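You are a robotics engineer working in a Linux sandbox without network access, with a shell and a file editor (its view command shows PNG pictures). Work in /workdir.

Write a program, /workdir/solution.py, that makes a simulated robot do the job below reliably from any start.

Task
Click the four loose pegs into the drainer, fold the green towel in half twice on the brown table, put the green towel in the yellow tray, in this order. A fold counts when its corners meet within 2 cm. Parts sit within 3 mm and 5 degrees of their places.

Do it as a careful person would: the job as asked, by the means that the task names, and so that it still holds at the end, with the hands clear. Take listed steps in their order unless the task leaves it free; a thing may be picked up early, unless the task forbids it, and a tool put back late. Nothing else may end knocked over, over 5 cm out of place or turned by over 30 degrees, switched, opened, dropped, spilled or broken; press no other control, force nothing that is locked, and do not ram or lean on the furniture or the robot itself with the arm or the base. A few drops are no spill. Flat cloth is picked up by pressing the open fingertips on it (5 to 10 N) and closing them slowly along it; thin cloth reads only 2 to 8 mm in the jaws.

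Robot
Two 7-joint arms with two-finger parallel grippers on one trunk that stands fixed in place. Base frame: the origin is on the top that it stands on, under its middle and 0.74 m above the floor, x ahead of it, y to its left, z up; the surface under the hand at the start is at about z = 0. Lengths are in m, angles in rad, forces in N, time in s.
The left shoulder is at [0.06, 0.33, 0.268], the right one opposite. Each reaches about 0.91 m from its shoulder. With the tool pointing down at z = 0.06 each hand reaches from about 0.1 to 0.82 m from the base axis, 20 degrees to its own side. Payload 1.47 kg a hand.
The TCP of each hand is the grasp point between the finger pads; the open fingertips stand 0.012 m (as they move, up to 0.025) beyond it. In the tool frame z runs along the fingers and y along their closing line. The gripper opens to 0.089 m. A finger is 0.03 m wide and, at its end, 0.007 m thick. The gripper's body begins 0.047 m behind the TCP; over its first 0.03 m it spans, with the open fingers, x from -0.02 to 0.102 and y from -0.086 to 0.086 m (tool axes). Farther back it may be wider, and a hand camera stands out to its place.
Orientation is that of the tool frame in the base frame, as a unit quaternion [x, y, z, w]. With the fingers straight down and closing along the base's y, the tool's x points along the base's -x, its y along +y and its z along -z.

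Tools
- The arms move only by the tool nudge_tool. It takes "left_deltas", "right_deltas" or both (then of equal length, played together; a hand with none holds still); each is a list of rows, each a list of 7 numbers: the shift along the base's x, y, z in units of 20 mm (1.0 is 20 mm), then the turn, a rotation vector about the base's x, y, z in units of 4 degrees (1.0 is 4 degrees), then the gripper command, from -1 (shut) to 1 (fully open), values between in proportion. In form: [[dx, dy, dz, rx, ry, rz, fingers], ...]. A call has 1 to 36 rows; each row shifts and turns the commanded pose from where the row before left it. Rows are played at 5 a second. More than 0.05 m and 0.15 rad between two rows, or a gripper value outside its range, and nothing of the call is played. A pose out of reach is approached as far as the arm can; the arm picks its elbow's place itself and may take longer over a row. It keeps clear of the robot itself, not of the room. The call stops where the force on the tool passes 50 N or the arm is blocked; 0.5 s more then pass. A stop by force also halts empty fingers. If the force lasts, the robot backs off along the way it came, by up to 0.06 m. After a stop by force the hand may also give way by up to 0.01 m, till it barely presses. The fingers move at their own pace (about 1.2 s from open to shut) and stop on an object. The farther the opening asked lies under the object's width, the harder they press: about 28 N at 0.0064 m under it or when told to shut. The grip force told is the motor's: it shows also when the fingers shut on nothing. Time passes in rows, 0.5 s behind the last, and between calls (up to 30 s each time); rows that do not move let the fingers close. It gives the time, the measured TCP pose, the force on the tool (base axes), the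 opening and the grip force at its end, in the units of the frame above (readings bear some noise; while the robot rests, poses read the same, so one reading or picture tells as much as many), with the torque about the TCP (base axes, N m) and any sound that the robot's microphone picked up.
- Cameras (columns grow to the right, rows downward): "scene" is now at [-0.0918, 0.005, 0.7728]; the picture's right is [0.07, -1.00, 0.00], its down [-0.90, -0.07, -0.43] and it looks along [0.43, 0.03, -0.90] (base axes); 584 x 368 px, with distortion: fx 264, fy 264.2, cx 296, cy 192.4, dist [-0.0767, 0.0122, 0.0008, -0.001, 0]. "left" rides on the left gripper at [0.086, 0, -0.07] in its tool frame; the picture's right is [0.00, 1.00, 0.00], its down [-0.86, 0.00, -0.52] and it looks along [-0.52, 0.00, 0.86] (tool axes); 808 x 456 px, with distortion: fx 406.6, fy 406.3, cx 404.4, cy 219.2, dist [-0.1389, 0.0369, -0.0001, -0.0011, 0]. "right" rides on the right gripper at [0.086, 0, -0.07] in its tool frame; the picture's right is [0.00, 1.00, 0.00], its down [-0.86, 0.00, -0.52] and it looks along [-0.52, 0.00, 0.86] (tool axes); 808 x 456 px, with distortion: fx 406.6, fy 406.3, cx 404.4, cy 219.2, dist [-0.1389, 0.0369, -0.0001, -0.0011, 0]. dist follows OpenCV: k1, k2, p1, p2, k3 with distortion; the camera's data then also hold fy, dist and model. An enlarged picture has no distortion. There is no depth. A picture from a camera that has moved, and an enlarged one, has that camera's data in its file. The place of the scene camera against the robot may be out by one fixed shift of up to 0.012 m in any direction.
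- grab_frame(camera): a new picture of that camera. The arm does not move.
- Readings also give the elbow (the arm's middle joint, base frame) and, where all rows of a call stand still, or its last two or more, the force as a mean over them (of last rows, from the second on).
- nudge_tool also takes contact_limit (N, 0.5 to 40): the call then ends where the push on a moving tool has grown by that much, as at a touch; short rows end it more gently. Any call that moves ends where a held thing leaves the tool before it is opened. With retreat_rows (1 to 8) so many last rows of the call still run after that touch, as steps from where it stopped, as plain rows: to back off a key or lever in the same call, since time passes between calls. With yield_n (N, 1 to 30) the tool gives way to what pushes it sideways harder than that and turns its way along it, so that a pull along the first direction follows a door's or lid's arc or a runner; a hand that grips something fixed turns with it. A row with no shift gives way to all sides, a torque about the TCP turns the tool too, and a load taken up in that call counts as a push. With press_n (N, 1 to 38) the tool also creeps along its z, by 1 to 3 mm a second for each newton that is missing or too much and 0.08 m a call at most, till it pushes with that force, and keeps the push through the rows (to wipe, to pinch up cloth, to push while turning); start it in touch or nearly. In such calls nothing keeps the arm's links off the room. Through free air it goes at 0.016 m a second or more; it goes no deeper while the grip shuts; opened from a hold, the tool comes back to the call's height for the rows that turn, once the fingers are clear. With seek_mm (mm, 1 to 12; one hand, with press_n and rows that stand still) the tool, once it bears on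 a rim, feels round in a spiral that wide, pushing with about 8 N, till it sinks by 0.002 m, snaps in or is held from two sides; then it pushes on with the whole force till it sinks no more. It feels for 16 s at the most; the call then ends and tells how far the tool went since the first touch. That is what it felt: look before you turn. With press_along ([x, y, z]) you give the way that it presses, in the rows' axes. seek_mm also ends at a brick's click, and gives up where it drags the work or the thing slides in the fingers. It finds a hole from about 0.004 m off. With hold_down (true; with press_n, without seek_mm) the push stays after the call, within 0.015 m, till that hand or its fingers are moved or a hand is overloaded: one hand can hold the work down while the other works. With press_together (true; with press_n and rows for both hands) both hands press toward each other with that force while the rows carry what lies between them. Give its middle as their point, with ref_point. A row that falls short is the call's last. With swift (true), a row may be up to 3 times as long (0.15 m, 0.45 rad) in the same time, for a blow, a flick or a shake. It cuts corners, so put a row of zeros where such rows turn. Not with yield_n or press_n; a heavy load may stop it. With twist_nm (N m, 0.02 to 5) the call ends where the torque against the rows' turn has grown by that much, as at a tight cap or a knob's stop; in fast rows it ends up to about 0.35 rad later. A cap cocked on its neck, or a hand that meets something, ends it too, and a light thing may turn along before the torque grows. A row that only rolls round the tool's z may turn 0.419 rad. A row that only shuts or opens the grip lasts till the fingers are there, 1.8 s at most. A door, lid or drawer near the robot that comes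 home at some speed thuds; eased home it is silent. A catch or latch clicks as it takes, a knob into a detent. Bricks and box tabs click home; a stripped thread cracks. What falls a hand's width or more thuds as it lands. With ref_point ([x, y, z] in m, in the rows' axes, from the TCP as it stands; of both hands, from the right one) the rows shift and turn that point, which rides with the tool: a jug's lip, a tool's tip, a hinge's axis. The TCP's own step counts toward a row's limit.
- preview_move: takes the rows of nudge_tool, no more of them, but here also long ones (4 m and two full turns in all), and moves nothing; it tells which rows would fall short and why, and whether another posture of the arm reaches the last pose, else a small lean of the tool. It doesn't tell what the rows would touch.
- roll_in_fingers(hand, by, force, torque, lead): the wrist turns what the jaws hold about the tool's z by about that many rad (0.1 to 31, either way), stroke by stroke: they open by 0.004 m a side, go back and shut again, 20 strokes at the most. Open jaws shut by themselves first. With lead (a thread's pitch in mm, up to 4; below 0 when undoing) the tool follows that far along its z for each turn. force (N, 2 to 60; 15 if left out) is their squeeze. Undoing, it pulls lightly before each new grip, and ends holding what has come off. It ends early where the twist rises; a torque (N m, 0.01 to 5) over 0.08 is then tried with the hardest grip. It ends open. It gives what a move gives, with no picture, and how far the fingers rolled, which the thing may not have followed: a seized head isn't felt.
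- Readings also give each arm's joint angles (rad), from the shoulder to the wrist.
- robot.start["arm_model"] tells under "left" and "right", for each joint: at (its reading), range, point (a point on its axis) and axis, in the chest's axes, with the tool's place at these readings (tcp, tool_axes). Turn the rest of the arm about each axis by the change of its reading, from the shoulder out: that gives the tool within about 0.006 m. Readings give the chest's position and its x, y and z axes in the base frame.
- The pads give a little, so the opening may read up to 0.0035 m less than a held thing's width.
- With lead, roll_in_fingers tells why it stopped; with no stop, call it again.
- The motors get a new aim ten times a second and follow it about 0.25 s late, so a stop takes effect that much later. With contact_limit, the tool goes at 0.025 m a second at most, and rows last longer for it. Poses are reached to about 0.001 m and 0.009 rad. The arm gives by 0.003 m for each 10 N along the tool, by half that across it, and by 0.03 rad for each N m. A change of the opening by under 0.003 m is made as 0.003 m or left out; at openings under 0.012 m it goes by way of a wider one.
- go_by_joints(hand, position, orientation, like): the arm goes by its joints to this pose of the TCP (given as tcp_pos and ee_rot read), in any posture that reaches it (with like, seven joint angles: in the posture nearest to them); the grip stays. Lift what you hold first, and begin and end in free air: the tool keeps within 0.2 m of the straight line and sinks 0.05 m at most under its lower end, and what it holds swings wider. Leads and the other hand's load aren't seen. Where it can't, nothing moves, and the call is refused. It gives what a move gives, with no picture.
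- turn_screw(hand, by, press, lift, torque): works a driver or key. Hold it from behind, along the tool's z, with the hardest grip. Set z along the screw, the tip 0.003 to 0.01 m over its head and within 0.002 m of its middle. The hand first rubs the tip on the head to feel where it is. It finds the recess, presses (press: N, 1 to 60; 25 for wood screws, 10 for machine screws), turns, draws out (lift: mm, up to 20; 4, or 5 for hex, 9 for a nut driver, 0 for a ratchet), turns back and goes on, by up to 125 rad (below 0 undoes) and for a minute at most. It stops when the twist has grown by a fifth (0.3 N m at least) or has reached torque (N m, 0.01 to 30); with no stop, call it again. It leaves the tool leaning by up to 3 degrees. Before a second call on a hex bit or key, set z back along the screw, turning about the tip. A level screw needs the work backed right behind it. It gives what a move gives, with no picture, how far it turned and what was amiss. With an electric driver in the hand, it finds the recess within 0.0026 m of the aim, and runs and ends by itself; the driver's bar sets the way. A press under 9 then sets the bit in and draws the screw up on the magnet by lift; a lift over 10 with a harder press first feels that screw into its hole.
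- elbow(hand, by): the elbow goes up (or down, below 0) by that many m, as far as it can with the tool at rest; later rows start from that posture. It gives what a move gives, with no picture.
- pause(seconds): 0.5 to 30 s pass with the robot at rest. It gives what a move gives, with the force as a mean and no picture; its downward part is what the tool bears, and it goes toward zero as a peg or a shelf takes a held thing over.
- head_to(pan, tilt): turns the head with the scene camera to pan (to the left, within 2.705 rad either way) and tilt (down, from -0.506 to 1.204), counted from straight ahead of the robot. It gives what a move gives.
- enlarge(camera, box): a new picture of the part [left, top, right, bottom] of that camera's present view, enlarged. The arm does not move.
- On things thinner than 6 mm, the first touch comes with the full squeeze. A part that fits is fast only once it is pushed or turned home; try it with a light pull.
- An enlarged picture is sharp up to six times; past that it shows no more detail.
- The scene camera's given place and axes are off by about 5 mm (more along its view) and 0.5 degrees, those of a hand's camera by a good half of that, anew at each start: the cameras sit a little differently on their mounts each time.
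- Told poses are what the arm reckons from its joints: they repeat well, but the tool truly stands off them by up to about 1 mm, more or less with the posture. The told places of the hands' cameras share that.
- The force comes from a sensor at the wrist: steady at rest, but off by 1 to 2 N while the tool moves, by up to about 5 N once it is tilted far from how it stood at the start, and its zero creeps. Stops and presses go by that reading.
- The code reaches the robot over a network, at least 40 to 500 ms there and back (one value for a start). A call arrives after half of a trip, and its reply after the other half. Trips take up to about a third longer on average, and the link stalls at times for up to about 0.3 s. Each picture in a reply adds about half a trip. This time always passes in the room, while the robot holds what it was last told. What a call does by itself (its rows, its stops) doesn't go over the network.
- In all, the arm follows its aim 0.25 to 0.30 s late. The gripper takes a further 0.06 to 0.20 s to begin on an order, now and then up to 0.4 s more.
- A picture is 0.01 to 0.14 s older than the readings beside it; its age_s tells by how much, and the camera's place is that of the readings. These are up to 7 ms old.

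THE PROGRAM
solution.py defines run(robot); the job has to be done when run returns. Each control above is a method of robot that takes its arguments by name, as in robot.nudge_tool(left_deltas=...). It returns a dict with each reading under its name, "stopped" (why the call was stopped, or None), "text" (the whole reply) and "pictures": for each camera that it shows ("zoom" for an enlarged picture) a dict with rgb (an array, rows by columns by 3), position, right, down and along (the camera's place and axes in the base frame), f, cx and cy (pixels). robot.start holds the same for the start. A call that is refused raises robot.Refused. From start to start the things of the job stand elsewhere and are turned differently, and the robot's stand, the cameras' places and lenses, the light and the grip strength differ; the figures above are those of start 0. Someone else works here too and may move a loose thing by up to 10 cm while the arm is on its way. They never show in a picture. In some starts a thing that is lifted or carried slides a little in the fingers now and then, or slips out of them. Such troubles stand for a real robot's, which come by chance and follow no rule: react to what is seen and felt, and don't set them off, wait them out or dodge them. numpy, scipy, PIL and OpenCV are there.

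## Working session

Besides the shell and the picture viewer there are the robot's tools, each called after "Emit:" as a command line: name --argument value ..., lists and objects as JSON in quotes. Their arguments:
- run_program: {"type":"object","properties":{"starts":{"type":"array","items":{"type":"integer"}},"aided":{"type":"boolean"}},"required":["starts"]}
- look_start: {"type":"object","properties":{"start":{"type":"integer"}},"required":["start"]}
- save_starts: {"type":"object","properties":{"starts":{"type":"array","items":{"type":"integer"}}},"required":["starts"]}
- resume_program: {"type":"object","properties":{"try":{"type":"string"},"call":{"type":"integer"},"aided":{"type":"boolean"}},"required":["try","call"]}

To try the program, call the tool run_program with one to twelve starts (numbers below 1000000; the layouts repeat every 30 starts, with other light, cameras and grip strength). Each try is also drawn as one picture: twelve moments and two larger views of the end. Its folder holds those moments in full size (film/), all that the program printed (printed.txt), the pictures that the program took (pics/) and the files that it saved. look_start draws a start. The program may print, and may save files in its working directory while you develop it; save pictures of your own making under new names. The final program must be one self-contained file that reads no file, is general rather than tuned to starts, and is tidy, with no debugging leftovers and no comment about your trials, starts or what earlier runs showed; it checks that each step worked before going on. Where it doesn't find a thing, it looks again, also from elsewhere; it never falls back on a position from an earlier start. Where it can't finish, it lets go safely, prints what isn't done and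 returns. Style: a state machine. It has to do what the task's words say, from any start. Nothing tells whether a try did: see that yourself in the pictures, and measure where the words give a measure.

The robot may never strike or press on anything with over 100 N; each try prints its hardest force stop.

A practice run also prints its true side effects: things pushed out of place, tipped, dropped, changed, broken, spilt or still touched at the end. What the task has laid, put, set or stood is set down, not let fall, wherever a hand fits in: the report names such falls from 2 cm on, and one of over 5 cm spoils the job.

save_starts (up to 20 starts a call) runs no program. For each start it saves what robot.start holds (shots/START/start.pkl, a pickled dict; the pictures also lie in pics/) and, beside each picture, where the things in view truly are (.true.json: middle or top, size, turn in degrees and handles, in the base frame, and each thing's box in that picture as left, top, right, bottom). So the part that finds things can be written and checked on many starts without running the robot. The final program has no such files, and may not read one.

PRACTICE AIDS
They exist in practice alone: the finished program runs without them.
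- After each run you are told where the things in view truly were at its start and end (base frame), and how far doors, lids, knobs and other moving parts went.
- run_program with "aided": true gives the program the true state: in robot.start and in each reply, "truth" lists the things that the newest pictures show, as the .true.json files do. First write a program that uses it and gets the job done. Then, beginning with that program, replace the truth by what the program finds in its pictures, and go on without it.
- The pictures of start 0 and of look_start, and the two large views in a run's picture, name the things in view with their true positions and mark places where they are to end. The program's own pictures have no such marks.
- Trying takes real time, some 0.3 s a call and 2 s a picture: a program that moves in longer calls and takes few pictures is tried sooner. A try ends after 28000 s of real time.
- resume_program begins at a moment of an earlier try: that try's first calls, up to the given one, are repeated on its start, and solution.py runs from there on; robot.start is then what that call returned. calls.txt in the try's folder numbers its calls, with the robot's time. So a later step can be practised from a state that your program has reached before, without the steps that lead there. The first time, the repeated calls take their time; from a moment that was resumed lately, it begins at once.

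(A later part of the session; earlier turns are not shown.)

```bash
cd /workdir; wc -l src/* dev/*.py; cat src/00_head.py src/10_camera.py src/20_motion.py
```

```text
    59 src/00_head.py
   164 src/10_camera.py
   210 src/20_motion.py
   203 src/30_things.py
    93 src/40_towel.py
    57 src/50_job.py
   139 src/55_pegs.py
   131 src/58_room.py
   240 src/60_spread.py
   149 src/65_fold.py
    31 src/90_run.py
     7 dev/build.py
    21 dev/chk1.py
     9 dev/crop.py
     4 dev/ed.py
    62 dev/fit_fingers.py
    18 dev/flow.py
    16 dev/folds.py
    29 dev/layouts.py
    70 dev/lib0.py
    25 dev/mock.py
    22 dev/mock2.py
    12 dev/mont.py
    37 dev/rec.py
     9 dev/res.py
    12 dev/show.py
    41 dev/sv.py
    12 dev/t1.py
    19 dev/t_cloth.py
    30 dev/t_corner.py
     6 dev/t_lay.py
    40 dev/t_pegs.py
    12 dev/t_plan.py
    18 dev/t_survey.py
    15 dev/vw.py
    38 dev/x_cloth.py
    34 dev/x_pin2.py
    48 dev/x_pinch.py
    11 dev/zc.py
  2153 total
"""Click four pegs into the drainer, spread and fold the towel twice, and lay it in the tray."""
import contextlib
import itertools
from collections import namedtuple
from functools import cached_property

import cv2
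import numpy as np
from scipy import ndimage, optimize
from scipy.spatial.transform import Rotation

# ---------------------------------------------------------------- the robot (m, rad)
HANDS = ("left", "right")
SIDE = {"left": 1.0, "right": -1.0}
OTHER = {"left": "right", "right": "left"}
BASE = {hand: np.array([0.06, 0.33 * SIDE[hand]]) for hand in HANDS}
SHOULDER_Z = 0.268
WRIST_BACK, WRIST_ASIDE = 0.247, 0.076      # the wrist's middle, from the TCP
WRIST_RANGE = (0.21, 0.615)                 # its comfortable distances from the shoulder
MAX_OPENING = 0.089
ROW_SHIFT, ROW_TURN, MAX_ROWS = 0.02, np.radians(4.0), 36
UP = np.array([0.0, 0.0, 1.0])


class Setback(Exception):
    """A step did not work; the state machine looks again and decides how to go on."""


class Slipped(Setback):
    """What was held has left the fingers."""


def wrap(angle):
    return (angle + np.pi) % (2 * np.pi) - np.pi


def unit(vector):
    return np.asarray(vector, float) / np.maximum(np.linalg.norm(vector, axis=-1, keepdims=True), 1e-9)


def heading(vector):
    return np.arctan2(vector[1], vector[0])


def direction(angle):
    return np.stack([np.cos(angle), np.sin(angle)], -1)


def across(vector):
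    return np.asarray(vector)[..., 1::-1] * (-1.0, 1.0)


def at(xy, z):
    xy = np.asarray(xy, float)[..., :2]
    return np.concatenate([xy, np.broadcast_to(z, xy.shape[:-1])[..., None]], -1)


def distance(a, b):
    return float(np.linalg.norm(np.asarray(a, float) - np.asarray(b, float)))
# ---------------------------------------------------------------- cameras
CAMERA_PLACE = np.array([0.086, 0.0, -0.07])
CAMERA_AXES = np.array([[0.0, 1.0, 0.0], [-0.8564, 0.0, -0.5163], [-0.5163, 0.0, 0.8564]])
MOUNT_SPREAD = np.array([0.0016, 0.0016, 0.004, 0.004, 0.004, 0.004])
# Edges of a fully open finger as its camera sees them (tool axes), with the number of points taken on each.
FINGER_EDGES = (((0.015, 0.0521, -0.002), (0.015, 0.0521, 0.0087), 8),
                ((0.015, 0.0511, 0.0107), (0.015, 0.0481, 0.0107), 4),
                ((0.011, 0.0445, 0.0105), (-0.011, 0.0445, 0.0105), 10),
                ((-0.0145, 0.0445, 0.0065), (-0.0145, 0.0445, -0.016), 10))


class View:
    """A picture with its camera's geometry; shift and turn (base axes) correct the told place and axes."""

    def __init__(self, picture, shift=0.0, turn=np.eye(3)):
        self.rgb = np.ascontiguousarray(picture["rgb"], np.uint8)
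        self.shift, self.turn = shift, turn
        self.axes = np.array([picture[key] for key in ("right", "down", "along")], float) @ turn.T
        self.position = np.array(picture["position"], float) + shift
        self.focal = np.array([picture["f"], picture.get("fy", picture["f"])], float)
        self.centre = np.array([picture["cx"], picture["cy"]], float)
        self.dist = np.array(picture.get("dist", np.zeros(5)), float)
        self.size = np.array(self.rgb.shape[1::-1])

    def _distort(self, xy):
        k1, k2, p1, p2, k3 = self.dist
        x, y = xy[..., 0], xy[..., 1]
        r2 = np.minimum(x * x + y * y, 3.0)
        gain = 1 + r2 * (k1 + r2 * (k2 + r2 * k3))
        return np.stack([x * gain + 2 * p1 * x * y + p2 * (r2 + 2 * x * x),
                         y * gain + p1 * (r2 + 2 * y * y) + 2 * p2 * x * y], -1)

    def project_local(self, local):
        depth = np.maximum(local[..., 2:], 1e-4)
        return self._distort(local[..., :2] / depth) * self.focal + self.centre

    def project(self, points):
        return self.project_local((np.asarray(points, float) - self.position) @ self.axes.T)

    def rays(self, pixels):
        seen = (np.asarray(pixels, float) - self.centre) / self.focal
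        xy = seen.copy()
        for _ in range(12):
            xy += seen - self._distort(xy)
        return np.concatenate([xy, np.ones_like(xy[..., :1])], -1) @ self.axes

    def on_level(self, pixels, z=0.0):
        """Where the pixels' rays meet the level z, as x and y."""
        rays = self.rays(pixels)
        return self.position[:2] + rays[..., :2] * (z - self.position[2]) / np.minimum(rays[..., 2:], -1e-3)

    def shows(self, pixels, margin=0.0):
        return np.all((pixels >= margin) & (pixels <= self.size - 1 - margin), -1)

    def sample(self, image, points, outside=0.0):
        return sample(image, self.project(points), outside)

    @cached_property
    def colours(self):
        """Red, green and blue, lightly smoothed."""
        return cv2.split(cv2.GaussianBlur(self.rgb.astype(np.float32), (0, 0), 0.8))

    @cached_property
    def edge_tensor(self):
        tones = [16 * np.sqrt(plane + 4) for plane in self.colours]
        du = [cv2.Sobel(plane, -1, 1, 0, scale=0.125) for plane in tones]
        dv = [cv2.Sobel(plane, -1, 0, 1, scale=0.125) for plane in tones]
        return cv2.merge([sum(a * b for a, b in zip(*pair)) for pair in ((du, du), (du, dv), (dv, dv))])

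    def edge_match(self, points, tangents):
        """From -1 to 1 for each point of an outline: how well the picture shows an edge that runs its way."""
        pixels = self.project(points)
        run = self.project(points + 1e-3 * tangents) - pixels
        u, v = np.moveaxis(run / (np.linalg.norm(run, axis=-1, keepdims=True) + 1e-9), -1, 0)
        uu, uv, vv = np.moveaxis(sample(self.edge_tensor, pixels), -1, 0)
        along = np.maximum(uu * u * u + 2 * uv * u * v + vv * v * v, 0)
        over, along = np.sqrt(np.maximum(uu + vv - along, 0)), np.sqrt(along)
        return (over - along) / (over + along + 7.0)


def hand_view(picture, tcp, mount):
    """A hand camera's picture, tied to the TCP's reading; mount corrects the camera in its own axes."""
    told = View(picture)
    place = tcp + (CAMERA_AXES @ CAMERA_PLACE + mount[:3]) @ told.axes
    return View(picture, place - told.position, Rotation.from_rotvec(mount[3:] @ told.axes).as_matrix())


def find_mount(view):
    """How a hand's camera truly sits, from the outline of its open fingers; None if that is not clear."""
    starts, ways, sides = (np.array(part) for part in zip(*[
        ((np.add(a, share * np.subtract(b, a))) * (1, side, 1), np.subtract(b, a) * (1, side, 1), side)
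        for side in (-1, 1) for a, b, count in FINGER_EDGES for share in np.linspace(0, 1, count)]))

    def project(points, scaled):
        mount = scaled * MOUNT_SPREAD
        local = (points - CAMERA_PLACE) @ CAMERA_AXES.T - mount[:3]
        return view.project_local(local @ Rotation.from_rotvec(mount[3:]).as_matrix())

    pixels = project(starts, np.zeros(6))
    tangents = project(starts + 0.01 * ways, np.zeros(6)) - pixels
    normals = tangents[:, ::-1] * (-1, 1) * (sides / np.linalg.norm(tangents, axis=1))[:, None]
    grey = cv2.GaussianBlur(view.rgb.mean(2).astype(np.float32), (0, 0), 1.0)

    def rise(image, places):
        return sample(image, places + normals) - sample(image, places - normals)

    shifts = np.array(list(itertools.product(range(-30, 31), repeat=2)))[:, None]
    votes = np.clip(rise(np.log(grey + 25), pixels + shifts), -0.1, 0.15)
    for side in (-1, 1):
        pixels[sides == side] += shifts[votes[:, sides == side].sum(1).argmax(), 0]
    steps = np.arange(-4, 4.01, 0.1)[:, None] * np.ones(len(pixels))
    for _ in range(3):
        rises = rise(grey, pixels + steps[..., None] * normals)
        edges = pixels + np.average(steps, 0, np.maximum(rises - 0.5 * rises.max(0), 1e-9))[:, None] * normals
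        clear = rises.max(0) > 3
        fit = optimize.least_squares(lambda m: np.r_[((project(starts, m) - edges) * normals).sum(1)[clear] / 0.6, m],
                                     np.zeros(6), loss="soft_l1")
        pixels = project(starts, fit.x)
    good = np.sum(np.abs(fit.fun[:-6]) < 1.5) > 0.62 * len(clear) and np.abs(fit.x).max() < 4.5
    return fit.x * MOUNT_SPREAD if good else None


def sample(image, pixels, outside=0.0):
    """Bilinear values of an image at any array of pixels."""
    flat = np.clip(pixels, -1e4, 1e4).reshape(-1, 2).astype(np.float32)
    count = len(flat)
    flat = np.resize(flat, (-(-count // 1024), 1024, 2))
    values = cv2.remap(image, flat, None, cv2.INTER_LINEAR, borderValue=(outside,) * 4)
    return values.reshape((-1,) + image.shape[2:])[:count].reshape(pixels.shape[:-1] + image.shape[2:])


class Grid:
    """A map of part of the table: columns run along x, rows along y."""

    def __init__(self, low, high, step):
        self.low, self.step = np.array(low, float), step
        counts = np.ceil((np.array(high) - self.low) / step).astype(int) + 1
        self.xy = self.low + step * np.stack(np.meshgrid(np.arange(counts[0]), np.arange(counts[1])), -1)
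        self.shape = self.xy.shape[:2]

    def level(self, z):
        return np.concatenate([self.xy, np.full(self.shape + (1,), z)], -1)

    def cell(self, xy):
        return (np.asarray(xy, float) - self.low) / self.step

    def place(self, cell):
        return self.low + self.step * np.asarray(cell, float)


def climb(score, start, steps, rounds=4, reach=2):
    """Maximises score (of an array of parameter sets) on ever finer grids; gives the parameters and their score."""
    best, steps = np.array(start, float), np.array(steps, float)
    for _ in range(rounds):
        trials = best + steps * np.array(list(itertools.product(range(-reach, reach + 1), repeat=len(best))))
        scores = score(trials)
        best, steps, reach = trials[scores.argmax()], steps / 2, min(reach, 2)
    return best, float(scores.max())


def peaks(values, radius, count):
    """Cells (column, row) of the highest local maxima of a map."""
    rows, columns = np.nonzero((values == ndimage.maximum_filter(values, 2 * radius + 1)) & (values > 0))
    return np.stack([columns, rows], 1)[np.argsort(-values[rows, columns])[:count]]
# ---------------------------------------------------------------- moving the arms
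class Pose(namedtuple("Pose", "p az lean", defaults=(np.zeros(2),))):
    """The TCP's place; az: where the hand's camera side points; lean: where to and how far the fingers slant."""

    def rotation(self):
        return slant(self.lean) * Rotation.from_euler("yz", [np.pi, self.az - np.pi])


def slant(lean):
    return Rotation.from_rotvec(at(-across(lean), 0.0))


def radial(hand, point):
    """Direction from the arm's base to a point."""
    return heading(np.asarray(point)[:2] - BASE[hand])


def lean_needed(hand, place):
    """The least outward lean (inward below zero) that keeps the wrist well within the arm's reach."""
    leans = np.radians(sorted(range(-36, 61, 2), key=abs))
    wrist = np.hypot(distance(place[:2], BASE[hand]) - WRIST_BACK * np.sin(leans) - WRIST_ASIDE * np.cos(leans),
                     place[2] - SHOULDER_Z + WRIST_BACK * np.cos(leans) - WRIST_ASIDE * np.sin(leans))
    return leans[np.argmin(np.abs(wrist - np.clip(wrist, *WRIST_RANGE)))]


def easy(hand, place, az=None):
    """A pose at that place, as upright as the arm's reach allows; unless told, the camera points outward."""
    place, outward = np.asarray(place, float), radial(hand, place)
    return Pose(place, outward if az is None else az, lean_needed(hand, place) * direction(outward))


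def unwound(hand, pose):
    """The same pose, its azimuth counted so that the last joint never has to pass its stop."""
    outward = radial(hand, pose.p)
    return pose._replace(az=outward + wrap(pose.az - outward))


def blend(a, b, share):
    return Pose(*(x + (y - x) * share for x, y in zip(a, b)))


def swing(hand, start, end, count=None):
    """Poses that lead from start to end round the arm's own base instead of across it."""
    first, turn = radial(hand, start.p), wrap(radial(hand, end.p) - radial(hand, start.p))
    count = count or int(abs(turn) / 0.45) + 1
    end, poses = unwound(hand, end), []
    for share in np.arange(1, count + 1) / count:
        reach = np.interp(share, (0, 1), [distance(pose.p[:2], BASE[hand]) for pose in (start, end)])
        pose = blend(start, end, share)
        poses.append(pose._replace(p=at(BASE[hand] + reach * direction(first + share * turn), pose.p[2])))
    return poses


class Arms:
    """The robot's controls, with the newest readings kept."""

    def __init__(self, robot):
        self.robot = robot
        self.reading = robot.start
        self.heard = ""
        self.mount = {hand: np.zeros(6) for hand in HANDS}
        self.asked = {hand: 0.0 if self.squeeze(hand) > 3 else self.opening(hand) for hand in HANDS}

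    def call(self, control, **arguments):
        try:
            reply = getattr(self.robot, control)(**arguments)
        except self.robot.Refused as refusal:
            raise Setback(f"{control} was refused: {refusal}") from None
        if "left_tcp_pos" in reply:
            self.reading = reply
        self.heard += str(reply.get("heard", ""))
        return reply

    # readings
    def place(self, hand):
        return np.array(self.reading[hand + "_tcp_pos"], float)

    def rotation(self, hand):
        return Rotation.from_quat(self.reading[hand + "_ee_rot"])

    def force(self, hand):
        return np.array(self.reading[hand + "_ft_force"], float)

    def opening(self, hand):
        return float(self.reading[hand + "_gripper_width"])

    def squeeze(self, hand):
        return float(self.reading[hand + "_grasp_force"])

    def pose(self, hand):
        place, fingers = self.place(hand), self.rotation(hand).apply(UP)
        lean = unit(fingers[:2]) * np.arctan2(np.hypot(*fingers[:2]), -fingers[2])
        az = heading((slant(lean).inv() * self.rotation(hand)).apply((1.0, 0.0, 0.0)))
        wound = radial(hand, place) + SIDE[hand] * self.reading[hand + "_joint angles"][6]
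        return Pose(place, wound + wrap(az - wound), lean)

    # pictures
    def picture(self, camera):
        return self.call("grab_frame", camera=camera)["pictures"][camera]

    def look(self, camera):
        picture = self.picture(camera)
        return hand_view(picture, self.place(camera), self.mount[camera]) if camera in HANDS else View(picture)

    def enlarge(self, camera, view, points, margin):
        """An enlarged picture of the part of the present view that holds the points."""
        pixels = view.project(points)
        low = np.clip(pixels.min(0) - margin, 0, view.size - 24)
        high = np.clip(pixels.max(0) + margin, low + 20, view.size - 1)
        reply = self.call("enlarge", camera=camera, box=[int(v) for v in (*low, *high)])
        return View(reply["pictures"]["zoom"], view.shift, view.turn)

    # moves
    def _rows(self, ways, step):
        """Rows that take each hand through its poses, all hands in step."""
        tracks = {hand: [self.pose(hand)] for hand in ways}
        for stage in zip(*ways.values()):
            legs = {hand: (tracks[hand][-1], unwound(hand, pose)) for hand, pose in zip(ways, stage)}
            length = max(max(distance(a.p, b.p) / step, np.hypot(b.az - a.az, distance(a.lean, b.lean)) / (3.2 * step))
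                         for a, b in legs.values())
            count = max(1, int(np.ceil(length - 0.02)))
            for hand, (a, b) in legs.items():
                tracks[hand] += [blend(a, b, k / count) for k in range(1, count + 1)]
        rows = {}
        for hand, track in tracks.items():
            turns = [self.rotation(hand)] + [pose.rotation() for pose in track[1:]]
            fingers = self.fingers(self.asked[hand])
            rows[hand] = [[*((b.p - a.p) / ROW_SHIFT), *((s * r.inv()).as_rotvec() / ROW_TURN), fingers]
                          for a, b, r, s in zip(track, track[1:], turns, turns[1:])]
        return rows

    @staticmethod
    def fingers(opening):
        return float(np.clip(2 * opening / MAX_OPENING - 1, -1, 1))

    def play(self, rows, **options):
        """Plays rows; tells whether they ended at a touch that was asked for."""
        for first in range(0, len(next(iter(rows.values()))), MAX_ROWS):
            part = {hand + "_deltas": np.array(part[first:first + MAX_ROWS], float).tolist()
                    for hand, part in rows.items()}
            reply = self.call("nudge_tool", **part, **options)
            if reply["stopped"]:
                if "as much as was asked" in reply["stopped"]:
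                    return True
                raise (Slipped if "left the tool" in reply["stopped"] else Setback)(reply["stopped"])
        return False

    def travel(self, ways, step=0.045, openings=None, slack=0.004, **options):
        """Moves one or both hands through lists of poses; tells whether a touch ended the move."""
        self.asked.update(openings or {})
        for _ in range(2):
            if self.play(self._rows(ways, step), **options):
                return True
            ways = {hand: way[-1:] for hand, way in ways.items() if distance(self.place(hand), way[-1].p) > slack}
            if not ways:
                return False
        raise Setback(f"the {' and '.join(ways)} hand fell short of its aim")

    def go(self, hand, *poses, opening=None, **options):
        return self.travel({hand: poses}, openings=None if opening is None else {hand: opening}, **options)

    def swing_to(self, hand, pose, *then, **options):
        return self.go(hand, *swing(hand, self.pose(hand), pose), *then, **options)

    def press(self, hand, force, rows, shift=(0.0, 0.0), **options):
        """Pushes straight down with that force, meanwhile shifting sideways."""
        row = [*(np.asarray(shift) / rows / ROW_SHIFT), 0, 0, 0, 0, self.fingers(self.asked[hand])]
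        self.play({hand: [row] * rows}, press_n=force, press_along=[0, 0, -1], **options)

    def shifted(self, hand, shift):
        pose = self.pose(hand)
        return pose._replace(p=pose.p + np.asarray(shift, float))

    def grip(self, openings):
        self.asked.update(openings)
        self.play({hand: [[0] * 6 + [self.fingers(opening)]] for hand, opening in openings.items()})

    def ease_fingers(self, towards, widths, **options):
        """Takes the fingers slowly through these openings; the finger on the side toward stays where it is."""
        self.asked.update({hand: widths[-1] for hand in towards})
        self.play({hand: [[*(toward * (before - width) / 2 / ROW_SHIFT), 0, 0, 0, 0, self.fingers(width)]
                          for before, width in zip([widths[0], *widths], widths)]
                   for hand, toward in towards.items()}, **options)

    def raise_elbows(self):
        """Brings an elbow that has drifted to the side, where there may be a wall, back over its arm."""
        for hand in HANDS:
            aside = across(direction(radial(hand, self.place(hand)))) @ (self.reading[hand + "_elbow"][:2] - BASE[hand])
            if abs(aside) > 0.08 and self.place(hand)[2] > 0.1:
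                was = np.array(self.reading[hand + "_elbow"])
                self.call("elbow", hand=hand, by=0.25)
                note("elbow", hand, aside, was, np.array(self.reading[hand + "_elbow"]), self.place(hand))

    def reachable(self, ways):
        """Asks the robot whether the hands can go through these poses from where they are."""
        rows = self._rows(ways, 0.3)
        try:
            reply = self.call("preview_move", **{hand + "_deltas": np.array(part).tolist() for hand, part in rows.items()})
        except Setback:
            return False
        return "fall short" not in reply["text"]

    def take_posture(self, hand, pose):
        """Goes to a pose by the joints, into the posture with the elbow straight up."""
        outward = radial(hand, pose.p)
        like = [-SIDE[hand] * outward, -0.5, 0.0, 2.1, 0.0, 1.4, SIDE[hand] * wrap(pose.az - outward)]
        reply = self.call("go_by_joints", hand=hand, position=pose.p.tolist(),
                          orientation=pose.rotation().as_quat().tolist(), like=like)
        if reply["stopped"]:
            raise Setback(reply["stopped"])
```

```bash
cd /workdir; cat src/60_spread.py
```

```text
# ---------------------------------------------------------------- the job: spreading the towel
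TOWEL = np.array([0.37, 0.26])
TIPS = 0.025                # the shut fingertips stand this far below the TCP
HOVER_Z, HANG_Z = 0.12, 0.475
Grip = namedtuple("Grip", "depth opening lean anchored", defaults=(1.0,))     # depth: from the cloth's edge to the inner finger
GENTLE = 0.007              # the opening that holds a bunch of layers without knotting them
CORNER_TURN = np.radians(45)
MAST = Box(np.zeros(2), 0.0, np.array([0.15, 0.08]))
ROUGH = [Grip(0.045, 0.05, 2.0, 0.0), Grip(0.04, 0.052, 4.0)]
DEEP = Grip(0.05, 0.06, 6.0)


class Spreader(RoomMaker):
    """The states that get the crumpled towel flat, by moving one hand after the other to its free corners."""

    def __init__(self, robot):
        super().__init__(robot)
        self.holder = None      # the hand that has held the towel for longer
        self.splay = 0.0        # how far the two hands that hold it turn their cameras toward each other

    @property
    def lead(self):
        """The hand whose arm stands nearer to the patch."""
        return "left" if self.mid > 0 else "right"

    def abreast(self, ahead, span, z):
        """Both hands side by side, turned toward each other as far as there is room between them."""
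        turn = min(self.splay, np.interp(span, (0.16, 0.28), (0, 1.9)))
        ahead = min(ahead, 0.605 - 0.102 * max(np.cos(turn), 0.6) - self.far)
        poses = {hand: easy(hand, self.spot(ahead, SIDE[hand] * span / 2, z), -SIDE[hand] * turn) for hand in HANDS}
        return {hand: pose._replace(p=pose.p - at(TIPS * pose.lean, 0.0)) for hand, pose in poses.items()}

    def together(self, *stages, **options):
        self.arms.raise_elbows()
        return self.arms.travel({hand: [stage[hand] for stage in stages] for hand in HANDS}, **options)

    def span(self):
        return distance(*(self.arms.place(hand) for hand in HANDS))

    def overview(self, whole_table=False):
        """The towel as the head sees it."""
        low, high = (((0.0, -0.6), (0.68, 0.7)) if whole_table else
                     (self.spot(-0.31, -0.27, 0.0)[:2], self.spot(0.10, 0.27, 0.0)[:2]))
        bounds = at(list(itertools.product(*zip(low, high))), 0.0)
        return Cloth(self.arms.enlarge("scene", self.head_view, bounds, 4), low, high)

    def close_look(self, hand, near, reach=0.09):
        return Cloth(self.arms.look(hand), near - reach, near + reach, 0.001)

    # pinching
    def hand_fits(self, hand, xy, az, opening):
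        """Whether the hand can stand on the table there."""
        frame, other = Box(xy, az, None), self.arms.pose(OTHER[hand])
        body = frame.place([(0.105, 0.025), (0.105, -0.025), (0.0, 0.07), (0.0, -0.07), (-0.04, 0.0)])
        tips = frame.place(list(itertools.product((-0.016, 0.016), np.linspace(-1, 1, 15) * (opening / 2 + 0.008))))
        return (0.215 < distance(xy, BASE[hand]) < 0.70 and abs(wrap(az - radial(hand, xy))) < np.radians(135)
                and self.has_room(body) and MAST.outside(body).min() > 0.02
                and min(np.linalg.norm(body - point[:2], axis=1).min() for point in (other.p, BASE[OTHER[hand]])) > 0.11
                and self.table.outside(tips).max() < 0.015 and np.abs(self.tray.outside(tips) + 0.002).min() > 0.004
                and min(box.outside(tips).min() for box in (self.block, self.drainer)) > 0.002)

    def pinch_pose(self, hand, corner, grip=DEEP):
        """The hand closing along a corner's middle line, its camera on a side where there is room; or None.

        It leans so that the outer finger sweeps the table while the inner one rests on the cloth."""
        xy = corner.tip + (grip.depth - grip.opening / 2) * direction(corner.inward)
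        handy = radial(hand, xy) - 0.5 * SIDE[hand]
        for az in sorted(corner.inward + np.array([-1, 1]) * np.pi / 2, key=lambda az: abs(wrap(az - handy))):
            if self.hand_fits(hand, xy, az, grip.opening):
                return Pose(at(xy, TIPS), az, np.radians(grip.lean) * direction(corner.inward))
        return None

    def holds(self, hand):
        return self.arms.asked[hand] < 0.02 and self.arms.opening(hand) > 0.0012

    def firm_up(self, hand):
        """Shuts a gentle grip in which only a thin part of the towel lies."""
        if self.arms.asked[hand] == GENTLE and self.arms.opening(hand) < GENTLE + 0.001:
            self.arms.grip({hand: 0.0})

    def let_go(self, *hands):
        self.arms.grip({hand: 0.05 for hand in hands})

    def set_down(self, towards):
        """Opens hands that rest on the towel, keeping still the finger on the side where the towel lies."""
        self.arms.ease_fingers(towards, np.linspace(0.005, 0.054, 8))

    def hover(self, hand, pose, opening):
        way = self.route(hand, pose) if distance(self.arms.place(hand)[:2], pose.p[:2]) > 0.05 else []
        self.arms.go(hand, *way, pose._replace(p=at(pose.p, HOVER_Z)), opening=opening)

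    def nip(self, hand, pose, grip, gently=False):
        """Presses the open fingertips on the cloth and closes them slowly; tells whether they hold it."""
        arms = self.arms
        arms.go(hand, *(pose._replace(p=at(pose.p, z)) for z in (0.08, 0.05)), step=0.03, opening=grip.opening)
        arms.go(hand, pose._replace(p=at(pose.p, 0.012)), contact_limit=4, slack=0.02)
        felt = [arms.place(hand)[2]]
        arms.ease_fingers({hand: grip.anchored * unit(pose.lean)}, [*np.arange(grip.opening, 0.0125, -0.005), GENTLE],
                          press_n=8, press_along=[0, 0, -1])
        felt += [arms.opening(hand), arms.squeeze(hand)]
        for rise in (0.005, 0.03, 0.04):
            if arms.asked[hand] == GENTLE:
                with contextlib.suppress(Slipped):
                    arms.go(hand, arms.shifted(hand, rise * UP), step=0.02, slack=0.02)
                felt += [arms.opening(hand)]
                self.firm_up(hand) if gently else arms.grip({hand: 0.0})
        note("pinched", hand, tuple(grip), felt, arms.place(hand), "w", arms.opening(hand))
        return self.holds(hand)

    def pinch(self, hand, corner, grips=None):
        """Pinches a corner of the towel after a close look at it, deeper after a miss; gives the grip, or None."""
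        gently = grips is None
        for grip in grips or (ROUGH[np.random.randint(2)], DEEP, DEEP):
            pose = self.pinch_pose(hand, corner, grip)
            if pose is None or not self.arms.reachable({hand: [*self.route(hand, pose), pose]}):
                note("unreachable", hand, pose and tuple(pose), self.arms.reading["text"][:300])
                break
            self.hover(hand, pose, grip.opening)
            near = [c for c in self.close_look(hand, corner.tip).corners()
                    if distance(c.tip, corner.tip) < 0.045 and abs(wrap(c.inward - corner.inward)) < 1.0]
            corner = min(near, key=lambda c: distance(c.tip, corner.tip) + 0.003 * c.flaw, default=None)
            note("corner", hand, corner and tuple(corner), true_near(corner))
            pose = corner and self.pinch_pose(hand, corner, grip)
            if pose is None:
                break
            if self.nip(hand, pose, grip, gently):
                return grip
            self.let_go(hand)
        return None

    def check_holds(self, *hands):
        for hand in hands:
            self.firm_up(hand)
            if not self.holds(hand):
                raise Slipped("the towel slipped out")

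    # states
    def take_corner(self):
        """Takes the towel, as it lies, by what looks most like one of its corners."""
        self.park(*HANDS)
        cloth = self.overview(whole_table=True)
        note_truth(self.arms)
        choices = sorted(itertools.product(cloth.corners(), HANDS), key=lambda choice: 0.08 * choice[0].flaw
                         - 4 * distance(choice[0].tip, cloth.outline.mean(0)) + 0.6 * (choice[1] != self.lead))
        for corner, hand in [choice for choice in choices if self.pinch_pose(choice[1], choice[0])][:4]:
            if self.pinch(hand, corner):
                self.holder = hand
                return self.lift_towel
            self.park(hand)
        raise Setback("no corner of the towel could be pinched")

    def in_lane(self, hand, along, z):
        """A pose over the lane that crosses the patch toward the leading hand's side."""
        place = self.spot(-0.06, along * SIDE[self.lead], z)
        place[1] = np.clip(place[1], BASE[hand][1] - 0.6, BASE[hand][1] + 0.6)
        return easy(hand, place)

    def lift_towel(self):
        arms, hand = self.arms, self.holder
        start, end = arms.pose(hand), self.in_lane(hand, -0.17, 0.42)
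        arms.go(hand, easy(hand, at(start.p + (end.p - start.p) / 3, 0.38), start.az), step=0.025)
        self.check_holds(hand)
        arms.raise_elbows()
        return self.take_tail if hand == self.lead else self.lay_out

    def lay_out(self):
        """Lays the towel down at full length, where the leading hand can take it."""
        arms, hand = self.arms, self.holder
        arms.swing_to(hand, self.in_lane(hand, -0.19, 0.44), step=0.03)
        arms.go(hand, *(self.in_lane(hand, *point) for point in ((-0.09, 0.31), (0.18, 0.11), (0.19, 0.06))), step=0.03)
        self.let_go(hand)
        return self.take_corner

    def take_tail(self):
        """The hanging towel ends in one of its corners: trails that on to the table and pinches it."""
        arms, holder, picker = self.arms, self.lead, OTHER[self.lead]
        arms.swing_to(holder, self.in_lane(holder, -0.19, HANG_Z), step=0.03)
        arms.go(holder, self.in_lane(holder, 0.08, 0.33), self.in_lane(holder, 0.23, 0.21), step=0.03)
        self.check_holds(holder)
        tails = [c for c in self.overview().corners() if self.pinch_pose(picker, c)]
        note_truth(arms)
        tail = min(tails, key=lambda c: SIDE[holder] * c.tip[1] + 0.006 * c.flaw, default=None)
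        if not (tail and self.pinch(picker, tail)):
            raise Setback("the towel's tail could not be pinched")
        self.splay = CORNER_TURN
        return self.open_up

    def stretch(self):
        """Lifts the towel between both hands and draws it taut; gives their span."""
        self.together(self.abreast(-0.06, np.clip(self.span(), 0.18, 0.27), 0.33))
        self.together(self.abreast(-0.06, 0.43, 0.33), contact_limit=2)
        note("stretch", self.span(), [self.arms.opening(h) for h in HANDS])
        self.check_holds(*HANDS)
        return self.span()

    def trail(self, span, hang, *then):
        """Lets the towel's lower part down on the patch, drawing it along so that nothing is tucked under."""
        self.together(self.abreast(-0.03, span, hang + 0.07), self.abreast(0.09, span, hang + 0.055), step=0.03)
        self.together(*(self.abreast(ahead, span, z) for ahead, z in
                        ((0.09, hang + 0.04), (-0.03, hang - 0.02), (-0.17, hang - 0.115), *then)), step=0.025)
        self.check_holds(*HANDS)

    def ends_straight(self, cloth):
        """Whether the towel's far side, between the hands, is one straight edge."""
        rows = np.abs(cloth.grid.xy[:, 0, 1] - self.mid) < 0.085
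        far = np.where(cloth.mask[rows], cloth.grid.xy[rows, :, 0], 0.0).max(1)
        line = np.polyfit(cloth.grid.xy[rows, 0, 1], far, 1)
        bend = np.abs(far - np.polyval(line, cloth.grid.xy[rows, 0, 1])).max()
        note("straight", far.min() - self.far, line[0], bend)
        return far.min() > self.far - 0.05 and abs(line[0]) < 0.3 and bend < 0.012

    def open_up(self):
        """Trails the taut towel on to the patch; unless it is open then, one hand moves to a free corner."""
        span = self.stretch() - 0.01
        self.trail(span, np.interp(span, (0.21, 0.30, 0.39), (0.35, 0.24, 0.225)), (-0.17, 0.11))
        cloth = self.overview()
        note_truth(self.arms)
        note("ears", [tuple(c) for c in cloth.corners() if c.tip[0] > self.far - 0.09])
        if self.ends_straight(cloth) and span > 0.275:
            self.splay = np.radians(105)
            self.together(self.abreast(-0.21, span, 0.07), self.abreast(-0.225, span, 0.042), step=0.02, slack=0.02)
            note("laid", [self.arms.place(h) for h in HANDS])
            self.set_down({hand: direction(SIDE[hand] * (np.pi / 2 - self.splay)) for hand in HANDS})
            return self.take_edge
        ears = [c for c in cloth.corners() if abs(wrap(c.inward - np.pi)) < 1.2 and c.tip[0] > self.far - 0.085]

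        def doubt(ear, picker):
            due = self.holder if span < 0.365 else "left" if ear.tip[1] > self.mid else "right"
            return 0.012 * ear.flaw - ear.tip[0] + 0.1 * (picker != due)

        choices = [(ear, picker) for ear in ears for picker in HANDS if self.pinch_pose(picker, ear)]
        if not choices:
            raise Setback("no corner of the towel lies free")
        ear, picker = min(choices, key=lambda choice: doubt(*choice))
        self.let_go(picker)
        self.holder = OTHER[picker]
        if not self.pinch(picker, ear):
            raise Setback("the towel's free corner could not be pinched")
        self.splay = np.pi / 2
        return self.open_up
```

```bash
cd /workdir; cat src/65_fold.py src/90_run.py dev/x_cloth.py dev/rec.py
```

```text
# ---------------------------------------------------------------- the job: folding the towel
ONE_LAYER, TWO_LAYERS, FOUR_LAYERS = Grip(0.036, 0.05, 3.0), Grip(0.045, 0.06, 5.0), Grip(0.052, 0.066, 8.0)


class Folder(Spreader):
    """The states that fold the towel twice and lay it in the tray."""

    def far_edge(self, cloth):
        """The corners, by hand, of a whole long edge that lies straight at the patch's far side; or None."""
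        found = {hand: [c for c in cloth.corners() if abs(wrap(c.inward + SIDE[hand] * 0.75 * np.pi)) < 0.6
                        and c.tip[0] > self.far - 0.09] for hand in HANDS}
        for left, right in itertools.product(*found.values()):
            line, ahead = np.linspace(left.tip, right.tip, 30)[3:-3], -across(unit(left.tip - right.tip))
            if (abs(distance(left.tip, right.tip) - TOWEL[0] + 0.007) < 0.022
                    and cloth.covers(line - 0.015 * ahead).all() and not cloth.covers(line + 0.02 * ahead).any()):
                return {"left": left, "right": right}
        return None

    def take_edge(self):
        self.park(*HANDS)
        cloth = self.overview()
        note_truth(self.arms)
        note("flat", tuple(cloth.box()), cloth.area, [tuple(c) for c in cloth.corners()])
        corners = self.far_edge(cloth)
        if not corners:
            raise Setback("the towel's far edge does not lie free")
        if not all(self.pinch(hand, corners[hand], [ONE_LAYER] * 3) for hand in HANDS):
            raise Setback("a far corner of the towel could not be pinched")
        self.splay = CORNER_TURN
        return self.fold_once

    def lying_corner(self, hand):
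        """The corner of the towel's lower half on that hand's side."""
        near, inward = self.spot(0.0, SIDE[hand] * TOWEL[0] / 2, 0.0)[:2], -SIDE[hand] * 0.75 * np.pi
        found = [c for c in self.close_look(hand, near).corners()
                 if abs(wrap(c.inward - inward)) < 0.6 and distance(c.tip, near) < 0.07]
        if not found:
            raise Setback("a corner of the towel's lower half does not lie free")
        return min(found, key=lambda c: c.tip @ direction(inward))

    def fold_once(self):
        """Hangs the towel from one long edge, lays its lower half and brings the held corners on to the lying ones."""
        arms, span = self.arms, self.span() - 0.004
        self.together(self.abreast(-0.07, span, 0.16), self.abreast(-0.09, span, 0.28), step=0.03)
        self.trail(span, 0.245, (-0.205, 0.10))
        peering = {hand: pose._replace(lean=np.radians(15) * direction(pose.az))
                   for hand, pose in self.abreast(-0.10, span, 0.11).items()}
        self.together(self.abreast(-0.15, span, 0.115), peering, step=0.02)
        left, right = (self.lying_corner(hand) for hand in HANDS)
        note_truth(arms)
        note("tips", tuple(left), tuple(right), span)
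        ahead = -across(unit(left.tip - right.tip))
        middle = (left.tip + right.tip) / 2 - (ONE_LAYER.depth * np.cos(CORNER_TURN) - 0.001) * ahead
        self.together(*({hand: easy(hand, at(middle + SIDE[hand] * span / 2 * across(ahead) - short * ahead, z),
                                    heading(ahead) - SIDE[hand] * CORNER_TURN) for hand in HANDS}
                        for short, z in ((0.02, 0.06), (0.003, 0.042), (0.0, 0.033))), step=0.01, slack=0.002)
        arms.look("left")
        note_truth(arms)
        self.set_down({hand: direction(heading(ahead) - SIDE[hand] * 0.75 * np.pi) for hand in HANDS})
        return self.fold_twice

    def look_down(self, hand, near, az):
        """The towel round a place, seen from above it."""
        self.arms.go(hand, *self.route(hand, easy(hand, at(near + 0.015 * direction(az), 0.2), az)), opening=MAX_OPENING)
        return self.close_look(hand, near, 0.13)

    def strip_end(self, hand, near, inward):
        """The middle of the folded towel's end, from close by."""
        frame = Box(near, inward, None)
        local = frame.local(self.look_down(hand, near, np.arctan(np.tan(inward + np.pi / 2))).outline)
        sides = local[(local[:, 0] > 0.02) & (local[:, 0] < 0.06), 1]
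        if len(sides) < 20:
            raise Setback("the folded towel is no longer where it was")
        middle = (sides.max() + sides.min()) / 2
        end = local[(np.abs(local[:, 1] - middle) < 0.045) & (local[:, 0] < 0.04)]
        slope, offset = np.polyfit(end[:, 1] - middle, end[:, 0], 1)
        note("end", frame.place((offset, middle)), slope, "width", np.ptp(sides))
        return Corner(frame.place((offset, middle)), inward - np.arctan(slope), 0.0)

    def fold_twice(self):
        arms, hand = self.arms, self.lead
        self.park(*HANDS)
        cloth = self.overview()
        strip = cloth.box()
        note_truth(arms)
        note("strip", tuple(strip), cloth.area)
        along = direction(strip.yaw) * np.sign(direction(strip.yaw)[1]) * SIDE[self.tray_hand()]
        goal = self.strip_end(hand, strip.centre + strip.size[0] / 2 * along, heading(-along))
        end = self.strip_end(hand, strip.centre - strip.size[0] / 2 * along, heading(along))
        start = self.pinch_pose(hand, end, TWO_LAYERS)
        if not (start and self.nip(hand, start, TWO_LAYERS)):
            raise Setback("the folded towel's end could not be pinched")
        start = Pose(at(end.tip + TWO_LAYERS.depth * direction(end.inward), TIPS + 0.002), start.az)
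        finish = Pose(at(goal.tip + TWO_LAYERS.depth * direction(goal.inward), 0.037),
                      start.az + wrap(goal.inward + np.pi - end.inward))
        rise, angles = 0.4 * distance(start.p, finish.p), np.linspace(0, np.pi, 11)[1:]
        arc = [blend(start, finish, (1 - np.cos(angle)) / 2) for angle in angles]
        arms.go(hand, *(pose._replace(p=pose.p + rise * np.sin(angle) * UP) for pose, angle in zip(arc, angles)), step=0.015)
        arms.look(hand)
        note_truth(arms)
        self.set_down({hand: direction(goal.inward)})
        return self.carry

    def carry(self):
        """Takes the folded towel by its four corners and trails it into the tray."""
        arms, hand = self.arms, self.tray_hand()
        self.park(OTHER[hand])
        self.look_at_tray()
        self.park(*HANDS)
        cloth = self.overview()
        packet = cloth.box()
        note_truth(arms)
        note("folded", tuple(packet), cloth.area)
        along = direction(packet.yaw) * np.sign(direction(packet.yaw)[1]) * SIDE[hand]
        ahead = -SIDE[hand] * across(along)
        near, inward = packet.centre + packet.size @ (along, ahead) / 2, heading(-along - ahead)
        corner = min(self.look_down(hand, near, heading(ahead)).corners(), key=lambda c: distance(c.tip, near))
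        corner = corner._replace(inward=inward)
        note("stack", tuple(corner))
        pose = self.pinch_pose(hand, corner, FOUR_LAYERS)
        if not (pose and self.nip(hand, pose, FOUR_LAYERS)):
            raise Setback("the folded towel could not be pinched")
        held = corner.tip + FOUR_LAYERS.depth * direction(inward)
        trail = unit(packet.centre - held)
        arms.go(hand, *(easy(hand, at(held + run * trail, z), pose.az) for run, z in
                        ((0.01, 0.09), (0.06, 0.17), (0.10, 0.28))), step=0.02)
        self.overview()
        note_truth(arms)
        ways = []
        for yaw in (self.tray.yaw, self.tray.yaw + np.pi):
            goal = Box(self.tray.centre, yaw, None)
            ways.append([easy(hand, at(goal.place(packet.local(held + run * trail)), z), pose.az + yaw - packet.yaw)
                         for run, z in ((0.215, 0.28), (0.215, 0.245), (0.125, 0.195), (0.025, 0.09), (0.0, 0.045))])
        way = min(ways, key=lambda way: max(abs(wrap(pose.az - radial(hand, pose.p))) for pose in way))
        arms.swing_to(hand, way[0], step=0.02)
        arms.go(hand, *way[1:], step=0.015)
        arms.look("scene")
        note_truth(arms)
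        self.set_down({hand: direction(inward + way[-1].az - pose.az)})
        self.park(hand)
        arms.enlarge("scene", self.head_view, at(self.tray.place([(.15, .12), (-.15, .12), (.15, -.12), (-.15, -.12)]), 0.0), 4)
        note_truth(arms)
        return self.tidy_up

    def tidy_up(self):
        if self.tray_home:
            self.slide_tray(self.tray_home.centre)
        self.park(*HANDS)
        return None
# ---------------------------------------------------------------- the state machine
class Job(PegWorker):
    setbacks = 0

    def again(self, state, why):
        note("AGAIN", why)
        self.setbacks += 1
        return state if self.setbacks < 4 else None

    def pegs_done(self):
        print("pegs done")
        return None

    def work(self, state):
        while state:
            note("state", state.__name__)
            try:
                state = state()
            except Setback as setback:
                print("setback:", setback)
                note("SETBACK", setback)
                self.setbacks += 1
                if self.arms.opening(self.hand or "left") > 0.005 and self.arms.asked[self.hand or "left"] == 0 or self.setbacks > 1:
                    return
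                self.arms.go(self.hand, self.arms.pose(self.hand)._replace(p=at(self.arms.place(self.hand), CARRY_Z)))
                state = self.survey


def run(robot):
    job = Job(robot)
    job.work(job.begin)
import time as _tm, traceback, base64; _t0=_tm.time()
RESUME=None
def _plain(v): return ('Box',tuple(v)) if isinstance(v,Box) else v
class Dev(Job,Folder):
    n=0
    def pegs_done(self): return self.make_room
    def put_down(self):
        for h in HANDS: self.firm_up(h)
        held=[h for h in HANDS if self.holds(h)]
        if len(held)==2: self.together(self.abreast(-.04,min(self.span(),.3),.25),self.abreast(-.15,min(self.span(),.3),.07),step=.03)
        elif held:
            self.holder=held[0]; self.let_go(OTHER[held[0]]); self.park(OTHER[held[0]]); return self.lift_towel
        self.let_go(*HANDS); return self.take_corner
    def dump(self,state):
        d={k:_plain(v) for k,v in self.__dict__.items() if k not in('arms','head_view')}
        with open('states.pkl','ab') as f: _pk.dump(dict(call=_n[2],state=state.__name__,job=d,mount=self.arms.mount,asked=dict(self.arms.asked)),f)
    def restore(self):
        s=_pk.loads(base64.b64decode(RESUME)); _n[2]=s['call']
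        self.__dict__.update({k:Box(*v[1]) if isinstance(v,tuple) and v[0]=='Box' else v for k,v in s['job'].items()})
        self.arms.mount,self.arms.asked=s['mount'],s['asked']; self.n=0
        self.arms.call('pause',seconds=.5); self.head_view=self.arms.look('scene'); return getattr(self,s['state'])
    def go_on(self,state):
        t0=_n[1]
        while state:
            note('state',state.__name__,int(_tm.time()-_t0)); self.dump(state)
            try: state=state()
            except Setback as s:
                note('SETBACK',s); self.arms.look('scene'); note_truth(self.arms); self.n+=1
                if self.n>4 or self.far is None or state.__name__ in('make_room','carry','tidy_up','fold_twice'): return
                state=self.put_down
            except Exception: note(traceback.format_exc()); return
            if _n[1]-t0>LIMIT and state and state.__name__ not in('fold_once','fold_twice','carry','take_edge','tidy_up'): return
    def survey(self):
        nxt=super().survey()
        return self.make_room if self.table.centre[0]>.25 and SKIP_FLIPPED_PEGS else nxt
SKIP_FLIPPED_PEGS=True; LIMIT=520
def run(robot):
    j=Dev(robot); j.go_on(j.restore() if RESUME else j.begin)
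# development recorder: note() log + every view pickled
import pickle as _pk, os as _os
_log=open('log.txt','w'); _n=[0,0.0,0]
def _fmt(x):
    if isinstance(x,(float,np.floating)): return f'{x:.4g}'
    if isinstance(x,np.ndarray): return np.array2string(x,precision=4,suppress_small=True,separator=',',max_line_width=999).replace(' ','').replace('\n','')
    if isinstance(x,(tuple,list)): return '('+' '.join(_fmt(y) for y in x)+')'
    if isinstance(x,dict): return '{'+' '.join(f'{k}:{_fmt(y)}' for k,y in x.items())+'}'
    return str(x)
def note(*a): print(f'c{_n[2]} t{_n[1]:.0f} v{_n[0]}',*map(_fmt,a),file=_log,flush=True)
_call=Arms.call
def _rec_call(self,control,**kw):
    _n[2]+=1
    r=_call(self,control,**kw); _n[1]=r.get('t',_n[1])
    if r.get('heard') and control!='x': note('heard',r['heard'])
    if r.get('stopped') and 'as much as' not in r['stopped']: note('stopped',r['stopped'])
    if control in('grab_frame','enlarge'):
        _n[0]+=1; cam=kw['camera']; pic=dict(list(r['pictures'].values())[0]); pic['rgb']=cv2.imencode('.jpg',np.ascontiguousarray(pic['rgb']),[cv2.IMWRITE_JPEG_QUALITY,97,cv2.IMWRITE_JPEG_SAMPLING_FACTOR,cv2.IMWRITE_JPEG_SAMPLING_FACTOR_444])[1]
        with open('views.pkl','ab') as f: _pk.dump(dict(n=_n[0],call=_n[2],cam=cam,zoom=control=='enlarge',pic=pic,mount=self.mount.get(cam),tcp={h:self.place(h) for h in HANDS},pose={h:tuple(self.pose(h)) for h in HANDS},w={h:self.opening(h) for h in HANDS},truth=r.get('truth')),f)
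    return r
Arms.call=_rec_call
def own_corners(arms):
    return _last.get('own')
_last={}
_call2=Arms.call
def _truth_call(self,control,**kw):
    r=_call2(self,control,**kw)
    for t in r.get('truth') or []:
        if 'own_corners' in t and control in('grab_frame','enlarge'): _last['own']=np.array(t['own_corners']); _last['t']=t
    return r
Arms.call=_truth_call
def note_truth(arms):
    if 'own' in _last: note('  TRUTH',_last['own'],'open',_last['t'].get('lies_open'),'top',_last['t'].get('top_z'),'tcp',[arms.place(h) for h in HANDS])
def true_near(corner):
    if corner is None or 'own' not in _last: return ''
    d=np.linalg.norm(_last['own'][:,:2]-corner.tip,axis=1); return f'true#{d.argmin()} {d.min()*1000:.0f}mm z{_last["own"][d.argmin(),2]:.3f}'
import time as _tm; _t0=_tm.time()
```

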